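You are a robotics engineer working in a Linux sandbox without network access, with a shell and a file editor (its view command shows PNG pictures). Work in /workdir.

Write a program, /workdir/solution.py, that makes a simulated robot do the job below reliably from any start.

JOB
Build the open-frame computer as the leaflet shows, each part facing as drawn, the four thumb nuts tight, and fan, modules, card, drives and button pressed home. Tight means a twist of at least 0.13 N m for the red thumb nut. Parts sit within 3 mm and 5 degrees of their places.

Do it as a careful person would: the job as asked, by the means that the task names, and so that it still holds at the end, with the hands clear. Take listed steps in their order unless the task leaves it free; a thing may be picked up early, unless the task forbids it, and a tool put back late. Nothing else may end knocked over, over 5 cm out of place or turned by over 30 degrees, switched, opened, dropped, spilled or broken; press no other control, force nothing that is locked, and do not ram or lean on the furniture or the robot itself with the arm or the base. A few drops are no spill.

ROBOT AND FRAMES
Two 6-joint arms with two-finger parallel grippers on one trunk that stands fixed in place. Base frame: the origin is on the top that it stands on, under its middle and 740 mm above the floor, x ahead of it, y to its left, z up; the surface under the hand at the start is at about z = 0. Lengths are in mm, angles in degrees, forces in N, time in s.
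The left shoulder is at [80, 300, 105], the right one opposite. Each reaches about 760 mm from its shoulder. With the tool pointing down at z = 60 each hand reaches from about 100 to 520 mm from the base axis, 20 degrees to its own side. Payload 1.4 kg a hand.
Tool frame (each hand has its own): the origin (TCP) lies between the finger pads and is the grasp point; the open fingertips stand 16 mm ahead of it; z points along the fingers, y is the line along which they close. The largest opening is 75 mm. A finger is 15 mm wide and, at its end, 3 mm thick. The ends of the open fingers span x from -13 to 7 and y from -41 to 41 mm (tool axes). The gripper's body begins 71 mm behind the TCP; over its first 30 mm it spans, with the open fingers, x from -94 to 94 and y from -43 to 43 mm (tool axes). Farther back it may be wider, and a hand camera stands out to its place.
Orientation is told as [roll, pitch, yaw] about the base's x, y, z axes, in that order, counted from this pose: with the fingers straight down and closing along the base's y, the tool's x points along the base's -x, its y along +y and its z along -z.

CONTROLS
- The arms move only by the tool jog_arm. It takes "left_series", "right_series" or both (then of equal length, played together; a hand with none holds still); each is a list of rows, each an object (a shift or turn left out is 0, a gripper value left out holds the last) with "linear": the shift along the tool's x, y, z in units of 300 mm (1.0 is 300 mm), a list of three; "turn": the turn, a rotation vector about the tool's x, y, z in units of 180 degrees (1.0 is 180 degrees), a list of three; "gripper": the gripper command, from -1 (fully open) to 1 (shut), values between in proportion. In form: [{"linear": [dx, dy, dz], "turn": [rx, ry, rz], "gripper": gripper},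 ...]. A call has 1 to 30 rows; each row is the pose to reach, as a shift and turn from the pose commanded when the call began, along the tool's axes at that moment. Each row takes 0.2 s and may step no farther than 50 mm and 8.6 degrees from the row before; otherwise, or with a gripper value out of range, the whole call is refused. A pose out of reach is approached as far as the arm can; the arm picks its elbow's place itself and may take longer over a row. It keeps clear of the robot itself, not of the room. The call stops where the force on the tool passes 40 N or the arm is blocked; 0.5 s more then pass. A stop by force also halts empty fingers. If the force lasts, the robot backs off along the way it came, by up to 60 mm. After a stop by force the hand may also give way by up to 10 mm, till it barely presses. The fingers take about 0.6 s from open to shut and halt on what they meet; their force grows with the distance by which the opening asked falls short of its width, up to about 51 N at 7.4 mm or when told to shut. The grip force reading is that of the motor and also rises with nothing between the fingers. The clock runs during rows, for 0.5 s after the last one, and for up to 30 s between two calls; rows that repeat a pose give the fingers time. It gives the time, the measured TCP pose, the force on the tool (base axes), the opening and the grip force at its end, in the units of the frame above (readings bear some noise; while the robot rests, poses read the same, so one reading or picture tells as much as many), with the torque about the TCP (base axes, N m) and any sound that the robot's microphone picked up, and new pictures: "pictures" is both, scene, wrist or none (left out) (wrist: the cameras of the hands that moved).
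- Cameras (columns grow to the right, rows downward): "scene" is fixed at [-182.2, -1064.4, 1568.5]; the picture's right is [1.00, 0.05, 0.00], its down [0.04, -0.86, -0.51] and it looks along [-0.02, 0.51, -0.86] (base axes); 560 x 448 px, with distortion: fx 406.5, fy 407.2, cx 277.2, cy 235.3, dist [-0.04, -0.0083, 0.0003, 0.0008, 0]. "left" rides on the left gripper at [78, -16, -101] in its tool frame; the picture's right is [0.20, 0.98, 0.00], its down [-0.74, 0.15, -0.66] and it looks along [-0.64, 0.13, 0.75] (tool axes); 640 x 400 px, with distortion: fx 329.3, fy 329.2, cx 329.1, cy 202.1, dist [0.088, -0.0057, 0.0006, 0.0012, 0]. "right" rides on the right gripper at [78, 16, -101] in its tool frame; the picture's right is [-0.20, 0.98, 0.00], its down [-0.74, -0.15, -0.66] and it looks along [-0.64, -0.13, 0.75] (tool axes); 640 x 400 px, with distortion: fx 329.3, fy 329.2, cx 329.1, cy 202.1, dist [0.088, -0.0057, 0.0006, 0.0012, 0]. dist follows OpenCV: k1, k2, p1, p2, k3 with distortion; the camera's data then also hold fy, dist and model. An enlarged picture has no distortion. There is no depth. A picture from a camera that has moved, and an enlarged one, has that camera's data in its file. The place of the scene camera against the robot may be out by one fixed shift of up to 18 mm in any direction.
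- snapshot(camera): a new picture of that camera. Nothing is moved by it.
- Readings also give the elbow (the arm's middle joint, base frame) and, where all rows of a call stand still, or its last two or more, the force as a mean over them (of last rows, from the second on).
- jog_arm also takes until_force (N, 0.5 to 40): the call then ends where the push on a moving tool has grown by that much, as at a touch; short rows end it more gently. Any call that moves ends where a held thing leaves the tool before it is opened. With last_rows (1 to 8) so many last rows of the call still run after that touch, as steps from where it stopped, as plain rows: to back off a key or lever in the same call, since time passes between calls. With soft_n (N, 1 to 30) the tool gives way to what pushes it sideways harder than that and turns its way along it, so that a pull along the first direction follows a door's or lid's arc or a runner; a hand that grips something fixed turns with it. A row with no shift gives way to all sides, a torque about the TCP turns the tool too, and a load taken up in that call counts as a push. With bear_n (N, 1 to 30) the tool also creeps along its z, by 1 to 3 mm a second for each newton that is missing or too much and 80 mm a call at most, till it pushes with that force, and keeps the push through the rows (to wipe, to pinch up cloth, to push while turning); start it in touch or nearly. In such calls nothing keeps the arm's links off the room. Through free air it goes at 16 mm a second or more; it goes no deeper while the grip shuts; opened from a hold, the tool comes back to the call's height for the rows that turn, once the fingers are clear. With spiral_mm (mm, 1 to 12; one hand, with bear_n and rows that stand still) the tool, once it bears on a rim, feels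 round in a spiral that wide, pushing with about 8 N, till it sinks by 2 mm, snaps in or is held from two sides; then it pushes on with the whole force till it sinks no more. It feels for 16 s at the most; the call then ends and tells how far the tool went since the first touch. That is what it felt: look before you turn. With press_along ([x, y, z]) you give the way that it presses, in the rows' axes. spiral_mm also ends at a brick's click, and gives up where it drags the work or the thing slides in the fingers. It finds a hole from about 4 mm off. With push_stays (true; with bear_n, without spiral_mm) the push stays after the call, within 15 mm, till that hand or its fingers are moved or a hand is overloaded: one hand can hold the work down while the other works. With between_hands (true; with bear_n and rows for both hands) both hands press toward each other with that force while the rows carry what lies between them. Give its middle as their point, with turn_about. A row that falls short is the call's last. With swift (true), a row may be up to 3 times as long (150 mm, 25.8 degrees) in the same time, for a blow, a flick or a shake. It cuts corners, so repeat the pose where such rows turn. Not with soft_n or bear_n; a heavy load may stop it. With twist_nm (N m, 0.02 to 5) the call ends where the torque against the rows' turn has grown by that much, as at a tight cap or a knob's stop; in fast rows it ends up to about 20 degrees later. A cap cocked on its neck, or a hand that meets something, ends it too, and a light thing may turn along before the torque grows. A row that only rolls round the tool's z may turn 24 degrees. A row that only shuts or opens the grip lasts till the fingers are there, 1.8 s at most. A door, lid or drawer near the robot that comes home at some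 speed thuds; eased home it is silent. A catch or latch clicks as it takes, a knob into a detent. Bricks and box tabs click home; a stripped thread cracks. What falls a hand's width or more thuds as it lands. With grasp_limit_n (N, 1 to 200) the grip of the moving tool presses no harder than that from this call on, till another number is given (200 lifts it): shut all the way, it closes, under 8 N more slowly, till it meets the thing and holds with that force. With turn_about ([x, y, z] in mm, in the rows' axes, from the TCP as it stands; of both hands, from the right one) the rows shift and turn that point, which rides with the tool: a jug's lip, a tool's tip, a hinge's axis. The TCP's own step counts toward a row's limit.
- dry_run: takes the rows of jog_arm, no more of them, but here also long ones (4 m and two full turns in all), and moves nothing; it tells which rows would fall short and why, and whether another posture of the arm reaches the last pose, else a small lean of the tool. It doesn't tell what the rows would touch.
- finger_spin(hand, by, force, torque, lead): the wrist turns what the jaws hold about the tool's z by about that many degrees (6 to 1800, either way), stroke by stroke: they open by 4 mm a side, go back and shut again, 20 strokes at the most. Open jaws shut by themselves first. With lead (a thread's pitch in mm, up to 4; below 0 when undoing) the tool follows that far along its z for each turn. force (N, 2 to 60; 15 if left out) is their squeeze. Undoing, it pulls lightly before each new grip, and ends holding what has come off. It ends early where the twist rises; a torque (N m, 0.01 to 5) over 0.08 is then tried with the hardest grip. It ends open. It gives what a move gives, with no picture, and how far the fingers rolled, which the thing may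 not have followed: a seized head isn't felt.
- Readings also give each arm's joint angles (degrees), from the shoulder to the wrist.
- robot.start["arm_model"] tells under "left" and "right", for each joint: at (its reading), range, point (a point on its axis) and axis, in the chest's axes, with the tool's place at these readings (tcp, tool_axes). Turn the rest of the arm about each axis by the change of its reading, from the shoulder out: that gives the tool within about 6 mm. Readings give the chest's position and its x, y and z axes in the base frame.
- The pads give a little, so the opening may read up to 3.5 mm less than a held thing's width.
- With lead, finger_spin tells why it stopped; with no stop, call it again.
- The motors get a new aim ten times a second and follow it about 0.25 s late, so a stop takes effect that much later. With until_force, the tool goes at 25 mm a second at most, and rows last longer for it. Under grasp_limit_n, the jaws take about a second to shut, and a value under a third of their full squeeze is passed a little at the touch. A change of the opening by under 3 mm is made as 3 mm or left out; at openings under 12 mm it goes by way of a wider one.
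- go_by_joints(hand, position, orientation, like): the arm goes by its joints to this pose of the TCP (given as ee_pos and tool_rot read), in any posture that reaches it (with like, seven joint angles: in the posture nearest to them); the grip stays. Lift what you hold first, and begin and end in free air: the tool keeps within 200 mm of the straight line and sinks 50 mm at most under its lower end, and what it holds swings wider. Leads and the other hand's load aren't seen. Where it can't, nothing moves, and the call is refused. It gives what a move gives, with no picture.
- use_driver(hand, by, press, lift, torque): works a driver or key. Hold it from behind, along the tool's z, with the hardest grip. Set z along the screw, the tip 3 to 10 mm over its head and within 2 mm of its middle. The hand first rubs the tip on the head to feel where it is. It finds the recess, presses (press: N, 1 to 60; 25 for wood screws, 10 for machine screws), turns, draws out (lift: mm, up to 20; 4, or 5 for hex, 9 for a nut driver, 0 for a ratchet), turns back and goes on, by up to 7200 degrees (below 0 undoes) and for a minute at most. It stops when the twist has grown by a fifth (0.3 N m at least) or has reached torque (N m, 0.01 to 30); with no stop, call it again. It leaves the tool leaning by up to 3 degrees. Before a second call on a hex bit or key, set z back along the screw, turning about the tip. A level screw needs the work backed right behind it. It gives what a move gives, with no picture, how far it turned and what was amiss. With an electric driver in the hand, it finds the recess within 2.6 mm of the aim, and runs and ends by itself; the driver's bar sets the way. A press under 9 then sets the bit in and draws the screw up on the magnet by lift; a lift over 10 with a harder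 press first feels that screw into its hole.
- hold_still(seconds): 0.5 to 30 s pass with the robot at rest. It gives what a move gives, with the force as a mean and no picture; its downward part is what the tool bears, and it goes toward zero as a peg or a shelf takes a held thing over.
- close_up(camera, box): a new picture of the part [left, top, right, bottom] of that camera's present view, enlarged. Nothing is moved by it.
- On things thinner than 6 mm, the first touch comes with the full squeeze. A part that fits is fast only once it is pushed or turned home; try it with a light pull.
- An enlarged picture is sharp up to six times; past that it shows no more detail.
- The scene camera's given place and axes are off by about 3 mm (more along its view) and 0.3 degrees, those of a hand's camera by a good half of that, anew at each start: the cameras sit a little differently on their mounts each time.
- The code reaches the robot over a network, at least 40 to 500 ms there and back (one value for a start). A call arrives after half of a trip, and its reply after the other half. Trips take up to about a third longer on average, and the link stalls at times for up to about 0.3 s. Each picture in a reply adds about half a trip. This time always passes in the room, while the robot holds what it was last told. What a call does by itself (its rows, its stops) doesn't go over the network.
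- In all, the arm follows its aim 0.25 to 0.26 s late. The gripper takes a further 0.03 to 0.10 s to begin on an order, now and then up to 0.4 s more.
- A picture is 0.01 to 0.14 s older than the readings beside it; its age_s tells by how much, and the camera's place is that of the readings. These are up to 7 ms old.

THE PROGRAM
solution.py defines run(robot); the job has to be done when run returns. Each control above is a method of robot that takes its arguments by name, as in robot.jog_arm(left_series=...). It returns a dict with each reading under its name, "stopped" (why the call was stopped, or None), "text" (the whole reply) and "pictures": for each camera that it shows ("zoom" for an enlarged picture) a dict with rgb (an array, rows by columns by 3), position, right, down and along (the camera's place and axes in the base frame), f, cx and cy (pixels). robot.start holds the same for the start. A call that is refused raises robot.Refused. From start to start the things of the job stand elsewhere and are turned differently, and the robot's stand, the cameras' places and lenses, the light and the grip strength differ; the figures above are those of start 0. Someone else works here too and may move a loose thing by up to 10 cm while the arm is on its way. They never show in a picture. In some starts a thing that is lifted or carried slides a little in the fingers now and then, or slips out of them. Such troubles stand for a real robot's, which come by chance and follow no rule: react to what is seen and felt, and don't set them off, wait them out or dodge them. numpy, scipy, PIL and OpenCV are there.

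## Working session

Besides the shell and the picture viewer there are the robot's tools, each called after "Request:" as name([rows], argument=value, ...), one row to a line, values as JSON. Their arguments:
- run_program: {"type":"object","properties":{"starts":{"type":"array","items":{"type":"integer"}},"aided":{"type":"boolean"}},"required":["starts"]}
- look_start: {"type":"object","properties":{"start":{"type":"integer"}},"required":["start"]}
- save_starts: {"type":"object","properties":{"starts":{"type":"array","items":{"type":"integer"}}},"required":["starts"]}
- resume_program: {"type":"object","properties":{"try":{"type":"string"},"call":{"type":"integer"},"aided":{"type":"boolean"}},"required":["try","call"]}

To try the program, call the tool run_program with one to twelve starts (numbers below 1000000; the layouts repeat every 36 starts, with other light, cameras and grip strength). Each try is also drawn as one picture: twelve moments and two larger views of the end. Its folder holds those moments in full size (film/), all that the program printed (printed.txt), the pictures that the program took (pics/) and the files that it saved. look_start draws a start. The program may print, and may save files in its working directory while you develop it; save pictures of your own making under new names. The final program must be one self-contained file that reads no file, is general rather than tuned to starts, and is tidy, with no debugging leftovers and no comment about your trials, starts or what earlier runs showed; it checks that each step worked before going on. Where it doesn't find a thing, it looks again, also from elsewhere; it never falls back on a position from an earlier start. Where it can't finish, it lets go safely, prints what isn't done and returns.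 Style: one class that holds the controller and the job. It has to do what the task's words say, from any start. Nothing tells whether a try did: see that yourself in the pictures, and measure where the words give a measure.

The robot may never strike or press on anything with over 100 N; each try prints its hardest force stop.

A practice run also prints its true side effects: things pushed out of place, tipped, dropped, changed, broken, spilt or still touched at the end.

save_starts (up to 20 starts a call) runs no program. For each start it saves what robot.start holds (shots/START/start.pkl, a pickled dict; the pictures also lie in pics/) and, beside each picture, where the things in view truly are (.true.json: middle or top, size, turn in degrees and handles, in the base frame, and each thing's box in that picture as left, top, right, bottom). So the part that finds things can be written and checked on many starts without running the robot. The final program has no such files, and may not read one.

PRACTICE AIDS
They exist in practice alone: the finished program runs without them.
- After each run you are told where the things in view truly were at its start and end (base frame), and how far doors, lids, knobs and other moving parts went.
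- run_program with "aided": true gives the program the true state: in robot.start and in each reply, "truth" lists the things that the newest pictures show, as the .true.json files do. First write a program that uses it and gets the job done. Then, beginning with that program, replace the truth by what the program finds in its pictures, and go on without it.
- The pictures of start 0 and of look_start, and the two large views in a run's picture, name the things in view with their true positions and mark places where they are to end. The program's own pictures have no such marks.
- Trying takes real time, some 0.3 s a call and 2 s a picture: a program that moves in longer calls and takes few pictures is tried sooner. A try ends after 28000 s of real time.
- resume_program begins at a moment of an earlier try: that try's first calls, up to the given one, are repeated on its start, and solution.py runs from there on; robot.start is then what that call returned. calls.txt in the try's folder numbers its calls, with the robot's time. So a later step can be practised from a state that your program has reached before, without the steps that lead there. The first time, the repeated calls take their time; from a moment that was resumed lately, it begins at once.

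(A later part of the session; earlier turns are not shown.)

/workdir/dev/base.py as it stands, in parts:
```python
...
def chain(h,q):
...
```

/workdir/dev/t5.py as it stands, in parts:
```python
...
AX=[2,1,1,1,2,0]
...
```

```bash
cd /workdir/dev; cat > t6.py <<'E'
from base import *
import glob
from t5 import AX,grav
O=pickle.load(open(sorted(glob.glob('../runs/*/out.pkl'))[-1],'rb'))
q0=O[0]['qc']
def Jac(h,q):
    ch=chain(h,q);P=ch[-1][:3,3]
    return np.array([np.r_[np.cross(ch[j][:3,AX[j]],P-ch[j][:3,3])/1000,ch[j][:3,AX[j]]] for j in range(6)]).T
for o in O:
    o['tau']=Jac('left',o['qm']).T@o['F']
for i,o in enumerate(O):
    if o['tag']!='rand' and (o['tag']!='ramp' or i%2==0): print(o['tag'][0],o['t'],(o['qc']-q0)[0].round(1),o['qm']-q0,'e',o['qc']-o['qm'])
E=np.array([o['qc']-o['qm'] for o in O]);Ta=np.array([o['tau'] for o in O])
for j in range(6):
    c=np.polyfit(E[:,j],Ta[:,j],1);print(j,c*[57.3,1],np.std(Ta[:,j]-np.polyval(c,E[:,j]))/abs(c[0]))
E
python3 t6.py
```

```text
0 1.0 0.0 [-0.14  1.61 -1.05  1.34 -0.67  2.36] e [ 0.14 -1.61  1.05 -1.34  0.67 -2.36]
h 2.5 0.0 [-0.16  1.54 -1.1   0.73 -0.64  0.64] e [ 0.16 -1.54  1.1  -0.73  0.64 -0.64]
h 6.1 0.0 [-0.14  1.49 -1.02  0.71 -0.64  0.66] e [ 0.14 -1.49  1.02 -0.71  0.64 -0.66]
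h 11.6 0.0 [-0.1   1.4  -0.88  0.65 -0.64  0.61] e [ 0.1  -1.4   0.88 -0.65  0.64 -0.61]
h 19.2 0.0 [-0.08  1.3  -0.75  0.62 -0.64  0.62] e [ 0.08 -1.3   0.75 -0.62  0.64 -0.62]
r 20.7 0.2 [-0.08  1.28 -0.71  0.34 -0.46  0.62] e [ 0.28 -1.08  0.51 -0.54  0.66 -0.42]
r 22.2 0.6 [ 0.24  1.22 -0.58 -0.18 -0.23  0.64] e [ 0.36 -0.62 -0.02 -0.42  0.83 -0.04]
r 24.0 1.0 [ 0.65  1.36 -0.8  -0.44  0.07  0.65] e [ 0.35 -0.36 -0.2  -0.56  0.93  0.35]
r 25.5 1.4 [ 1.08  1.38 -0.82 -0.97  0.42  0.78] e [ 0.32  0.02 -0.58 -0.43  0.98  0.62]
r 27.0 1.8 [ 1.35  1.36 -0.81 -1.43  0.96  1.25] e [ 0.45  0.44 -0.99 -0.37  0.84  0.55]
r 28.5 2.2 [ 1.81  1.43 -1.1  -1.65  1.28  1.52] e [ 0.39  0.77 -1.1  -0.55  0.92  0.68]
r 30.1 2.6 [ 2.16  1.75 -1.52 -1.87  1.65  2.17] e [ 0.44  0.85 -1.08 -0.73  0.95  0.43]
r 31.6 3.0 [ 2.73  2.01 -1.84 -2.27  1.95  2.54] e [ 0.27  0.99 -1.16 -0.73  1.05  0.46]
r 33.1 2.6 [ 2.6   2.06 -1.96 -2.42  1.9   2.5 ] e [ 0.    0.54 -0.64 -0.18  0.7   0.1 ]
r 34.6 2.2 [ 2.43  1.98 -1.85 -2.45  1.91  2.44] e [-0.23  0.22 -0.35  0.25  0.29 -0.24]
r 36.2 1.8 [ 2.37  2.02 -1.89 -2.37  1.78  2.48] e [-0.57 -0.22  0.09  0.57  0.02 -0.68]
r 37.7 1.4 [ 1.85  1.99 -1.85 -2.08  1.72  2.16] e [-0.45 -0.59  0.45  0.68 -0.32 -0.76]
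r 39.2 1.0 [ 1.65  1.95 -1.59 -1.67  1.69  1.65] e [-0.65 -0.95  0.59  0.67 -0.69 -0.65]
r 40.8 0.6 [ 1.14  1.9  -1.19 -1.45  1.54  1.43] e [-0.54 -1.3   0.59  0.85 -0.94 -0.83]
r 42.3 0.2 [ 0.86  1.7  -0.87 -0.83  1.14  0.86] e [-0.66 -1.5   0.67  0.63 -0.94 -0.66]
r 43.8 -0.2 [ 0.38  1.24 -0.44 -0.71  0.7   0.68] e [-0.58 -1.44  0.64  0.91 -0.9  -0.88]
r 45.4 -0.6 [-0.19  0.93 -0.14  0.03  0.29  0.12] e [-0.41 -1.53  0.74  0.57 -0.89 -0.72]
r 47.0 -1.0 [-0.58  0.09  0.44  0.27 -0.13 -0.38] e [-0.42 -1.09  0.56  0.73 -0.87 -0.62]
r 48.6 -1.4 [-0.93 -0.1   0.6   0.91 -0.54 -0.83] e [-0.47 -1.3   0.8   0.49 -0.86 -0.57]
r 50.1 -1.8 [-1.52 -0.29  0.88  1.19 -0.66 -1.21] e [-0.28 -1.51  0.92  0.61 -1.14 -0.59]
r 51.9 -2.2 [-1.91 -0.8   1.44  1.52 -1.11 -1.5 ] e [-0.29 -1.4   0.76  0.68 -1.09 -0.7 ]
r 53.5 -2.6 [-2.23 -1.17  1.73  2.14 -1.41 -2.01] e [-0.37 -1.43  0.87  0.46 -1.19 -0.59]
r 55.1 -3.0 [-2.43 -1.47  1.94  2.62 -2.1  -2.4 ] e [-0.57 -1.53  1.06  0.38 -0.9  -0.6 ]
h 56.6 -3.0 [-2.5  -1.51  1.99  2.61 -2.1  -2.48] e [-0.5  -1.49  1.01  0.39 -0.9  -0.52]
h 60.2 -3.0 [-2.53 -1.61  2.15  2.55 -2.1  -2.51] e [-0.47 -1.39  0.85  0.45 -0.9  -0.49]
h 65.7 -3.0 [-2.57 -1.62  2.18  2.62 -2.14 -2.55] e [-0.43 -1.38  0.82  0.38 -0.86 -0.45]
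h 73.3 -3.0 [-2.61 -1.72  2.24  2.66 -2.13 -2.49] e [-0.39 -1.28  0.76  0.34 -0.87 -0.51]
s 74.0 0.0 [-0.46 -1.14  1.3   1.09 -1.02 -1.16] e [ 0.46  1.14 -1.3  -1.09  1.02  1.16]
h 75.1 0.0 [-0.32 -1.07  1.4   0.58 -0.8  -0.72] e [ 0.32  1.07 -1.4  -0.58  0.8   0.72]
h 76.2 0.0 [-0.31 -1.05  1.35  0.61 -0.8  -0.71] e [ 0.31  1.05 -1.35 -0.61  0.8   0.71]
s 76.9 1.0 [ 0.46  0.08  0.4  -0.47  0.    0.16] e [ 0.54  0.92 -1.4  -0.53  1.    0.84]
h 78.0 1.0 [ 0.5   0.08  0.4  -0.68  0.05  0.4 ] e [ 0.5   0.92 -1.4  -0.32  0.95  0.6 ]
h 79.0 1.0 [ 0.51  0.12  0.32 -0.64  0.05  0.41] e [ 0.49  0.88 -1.32 -0.36  0.95  0.59]
s 79.8 2.0 [ 1.39  1.3  -0.95 -1.27  1.19  0.89] e [ 0.61  0.7  -1.05 -0.73  0.81  1.11]
h 80.8 2.0 [ 1.42  1.38 -1.   -1.47  1.33  1.32] e [ 0.58  0.62 -1.   -0.53  0.67  0.68]
h 81.9 2.0 [ 1.42  1.3  -0.93 -1.56  1.35  1.32] e [ 0.58  0.7  -1.07 -0.44  0.65  0.68]
s 82.8 3.0 [ 2.51  1.85 -1.61 -2.44  1.89  2.11] e [ 0.49  1.15 -1.39 -0.56  1.11  0.89]
h 83.8 3.0 [ 2.44  1.92 -1.71 -2.6   2.35  2.15] e [ 0.56  1.08 -1.29 -0.4   0.65  0.85]
h 84.9 3.0 [ 2.46  1.95 -1.78 -2.57  2.35  2.17] e [ 0.54  1.05 -1.22 -0.43  0.65  0.83]
s 85.6 1.0 [ 1.36  1.83 -1.65 -2.16  1.95  1.86] e [-0.36 -0.83  0.65  1.16 -0.95 -0.86]
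h 86.7 1.0 [ 1.28  1.79 -1.6  -1.58  1.81  1.58] e [-0.28 -0.79  0.6   0.58 -0.81 -0.58]
h 87.7 1.0 [ 1.27  1.77 -1.57 -1.59  1.81  1.57] e [-0.27 -0.77  0.57  0.59 -0.81 -0.57]
s 88.5 0.0 [ 0.44  1.77 -1.12 -0.86  1.1   0.64] e [-0.44 -1.77  1.12  0.86 -1.1  -0.64]
h 89.5 0.0 [ 0.43  1.73 -1.1  -0.75  1.07  0.52] e [-0.43 -1.73  1.1   0.75 -1.07 -0.52]
h 90.6 0.0 [ 0.42  1.71 -1.07 -0.76  1.07  0.52] e [-0.42 -1.71  1.07  0.76 -1.07 -0.52]
s 91.4 -1.0 [-0.58  0.56  0.31 -0.01  0.06 -0.08] e [-0.42 -1.56  0.69  1.01 -1.06 -0.92]
h 92.4 -1.0 [-0.58  0.61  0.28  0.41 -0.17 -0.08] e [-0.42 -1.61  0.72  0.59 -0.83 -0.92]
h 93.5 -1.0 [-0.59  0.59  0.29  0.42 -0.17 -0.08] e [-0.41 -1.59  0.71  0.58 -0.83 -0.92]
s 94.2 -2.0 [-1.6  -0.6   1.43  1.02 -1.1  -1.1 ] e [-0.4  -1.4   0.57  0.98 -0.9  -0.9 ]
h 95.3 -2.0 [-1.65 -0.6   1.25  1.36 -1.27 -1.34] e [-0.35 -1.4   0.75  0.64 -0.73 -0.66]
h 96.3 -2.0 [-1.66 -0.62  1.27  1.36 -1.27 -1.35] e [-0.34 -1.38  0.73  0.64 -0.73 -0.65]
s 97.1 -3.0 [-2.62 -1.18  2.02  2.26 -2.09 -2.29] e [-0.38 -1.82  0.98  0.74 -0.91 -0.71]
h 98.2 -3.0 [-2.63 -1.36  2.27  2.33 -2.26 -2.5 ] e [-0.37 -1.64  0.73  0.67 -0.74 -0.5 ]
h 99.2 -3.0 [-2.64 -1.4   2.33  2.32 -2.26 -2.51] e [-0.36 -1.6   0.67  0.68 -0.74 -0.49]
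0 [-19.96   0.  ] 0.5430457537760972
1 [9.97 0.11] 2.0387408678955508
2 [-61.21  -0.1 ] 0.46249285628897024
3 [-29.13  -0.17] 1.2884496852200182
4 [-5.69  0.01] 1.1866564288225323
5 [-2.08 -0.  ] 1.3040757739132967
```

```bash
cd /workdir/dev; cat >> t6.py <<'E'
print('----')
for i,o in enumerate(O):
    if (o['tag']=='ramp' and i%4==0) or (i>130 and i<142): print(o['tag'][0],'e',o['qc']-o['qm'],'tau',o['tau'],'F',o['F'])
Rr=[i for i,o in enumerate(O) if o['tag']=='rand']
for j in range(6):
    a=np.array([[O[i]['qc'][j]-O[i-1]['qm'][j],O[i]['qc'][j]-O[i]['qm'][j]] for i in Rr]);
    up=a[a[:,0]>1.5];dn=a[a[:,0]<-1.7]
    print(j,'up',up[:,1].mean().round(2),up[:,1].std().round(2),'dn',dn[:,1].mean().round(2),dn[:,1].std().round(2))
E
python3 t6.py | sed -n '/----/,$p'
```

```text
----
r e [ 0.36 -0.62 -0.02 -0.42  0.83 -0.04] tau [-0.13 -0.08 -0.66 -0.54 -0.16 -0.06] F [ 2.2  -1.2   0.3  -0.05  0.05  0.01]
r e [ 0.32  0.02 -0.58 -0.43  0.98  0.62] tau [-0.07  0.04 -0.11 -0.12 -0.11 -0.11] F [ 0.4  -0.6  -0.1  -0.03  0.02  0.08]
r e [ 0.39  0.77 -1.1  -0.55  0.92  0.68] tau [-0.22  0.54  1.39  0.93 -0.15 -0.04] F [-4.1   0.3  -1.6  -0.04  0.02  0.05]
r e [ 0.27  0.99 -1.16 -0.73  1.05  0.46] tau [-0.38  0.38  1.63  1.29 -0.22 -0.05] F [-5.6   0.1  -1.   -0.02  0.01  0.05]
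r e [-0.23  0.22 -0.35  0.25  0.29 -0.24] tau [ 0.09 -0.4  -0.59 -0.24  0.04  0.02] F [ 1.3   0.    1.3   0.    0.02 -0.02]
r e [-0.45 -0.59  0.45  0.68 -0.32 -0.76] tau [ 0.34 -0.03 -0.65 -0.64  0.21  0.08] F [ 2.7   0.5  -0.1   0.01 -0.04 -0.06]
r e [-0.54 -1.3   0.59  0.85 -0.94 -0.83] tau [ 0.34 -0.27 -1.2  -0.96  0.23  0.04] F [ 4.2   0.    0.7   0.05 -0.02 -0.04]
r e [-0.58 -1.44  0.64  0.91 -0.9  -0.88] tau [ 0.46 -0.57 -1.38 -0.91  0.26  0.04] F [ 4.1   0.3   1.6   0.03 -0.06 -0.03]
r e [-0.42 -1.09  0.56  0.73 -0.87 -0.62] tau [ 0.02 -0.15 -1.4  -1.24  0.03 -0.03] F [ 4.9  -1.5   0.3   0.03 -0.04 -0.04]
r e [-0.28 -1.51  0.92  0.61 -1.14 -0.59] tau [ 0.05 -0.21 -1.21 -1.02  0.03 -0.05] F [ 4.   -1.3   0.5   0.03 -0.05 -0.01]
r e [-0.37 -1.43  0.87  0.46 -1.19 -0.59] tau [ 0.2  -0.   -1.03 -1.01  0.15  0.02] F [ 4.   -0.7  -0.2   0.03 -0.06 -0.05]
r e [-0.46  1.34  0.14  1.17 -0.93 -1.18] tau [ 0.49 -0.44 -0.08  0.24  0.3   0.12] F [-0.5   1.9   1.3   0.02 -0.06 -0.04]
r e [-0.51 -0.12  0.83  0.21  0.28  0.49] tau [ 0.41 -0.43 -0.64 -0.27  0.15  0.  ] F [ 1.6   0.7   1.4  -0.02  0.    0.03]
r e [ 0.41 -0.5   0.81 -0.61  0.19  0.39] tau [ 0.05 -0.13 -0.83 -0.65 -0.07 -0.06] F [ 2.9  -0.8   0.5  -0.04  0.06  0.02]
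r e [-0.43 -1.41 -0.88  0.83  0.72  0.52] tau [ 0.18  0.6   0.34 -0.21  0.03 -0.  ] F [ 0.4   0.4  -2.2  -0.08 -0.01  0.02]
r e [-0.56 -1.63 -1.19 -0.52  0.97 -0.71] tau [-0.01  0.6   0.39 -0.08 -0.02  0.03] F [ 0.2   0.   -1.9  -0.04  0.05 -0.03]
r e [ 0.3  -1.37  0.39 -0.43 -1.29 -0.45] tau [-0.11 -0.09 -0.84 -0.7  -0.02 -0.03] F [ 2.9  -1.3   0.4   0.06  0.03 -0.03]
r e [-0.02  0.57  1.18  0.15 -0.29  0.59] tau [-0.06 -0.12 -0.07 -0.02 -0.03 -0.03] F [-0.2  -0.2   0.2   0.   -0.06  0.02]
r e [ 0.29 -1.12  1.07  0.26 -0.64 -0.18] tau [-0.2  -0.13 -0.83 -0.72 -0.1  -0.06] F [ 2.6  -1.5   0.3   0.02 -0.04 -0.01]
r e [-0.6  -0.74 -0.03 -0.88  0.42 -0.52] tau [-0.09  0.13 -0.09 -0.15 -0.01  0.06] F [ 0.7  -0.3  -0.3   0.01  0.04 -0.07]
r e [-0.54  0.83 -0.93  0.35  0.53 -0.88] tau [0.07 0.69 1.62 0.94 0.14 0.14] F [-4.2   1.9  -2.4  -0.01 -0.03 -0.06]
r e [-0.6  -0.31 -0.44 -0.52  0.48 -0.75] tau [0.27 0.48 0.56 0.17 0.18 0.12] F [-0.5   1.3  -1.5  -0.01  0.04 -0.06]
0 up 0.4 0.2 dn -0.45 0.24
1 up 1.17 0.18 dn -1.74 0.17
2 up 0.96 0.17 dn -1.25 0.38
3 up 0.6 0.3 dn -0.96 0.31
4 up 0.91 0.16 dn -1.06 0.18
5 up 0.9 0.25 dn -0.84 0.19
```

```bash
cd /workdir; ls; ls dev runs; wc -l dev/*.py
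```

```text
dev
k0.py
mont.py
pics
runs
shots
show.py
solution.py
start0
tab.py
dev:
P.json
__pycache__
base.py
calib.py
models.py
rect.py
rough.py
t1.py
t2.py
t3.py
t4.py
t5.py
t6.py
vis.py

runs:
002_start1
004_start0
005_start25
006_start4
007_start0
007_start26
007_start36
008_start21
  119 dev/base.py
   39 dev/calib.py
   38 dev/models.py
   12 dev/rect.py
   34 dev/rough.py
   13 dev/t1.py
   10 dev/t2.py
    8 dev/t3.py
    5 dev/t4.py
   47 dev/t5.py
   23 dev/t6.py
  174 dev/vis.py
  522 total
```

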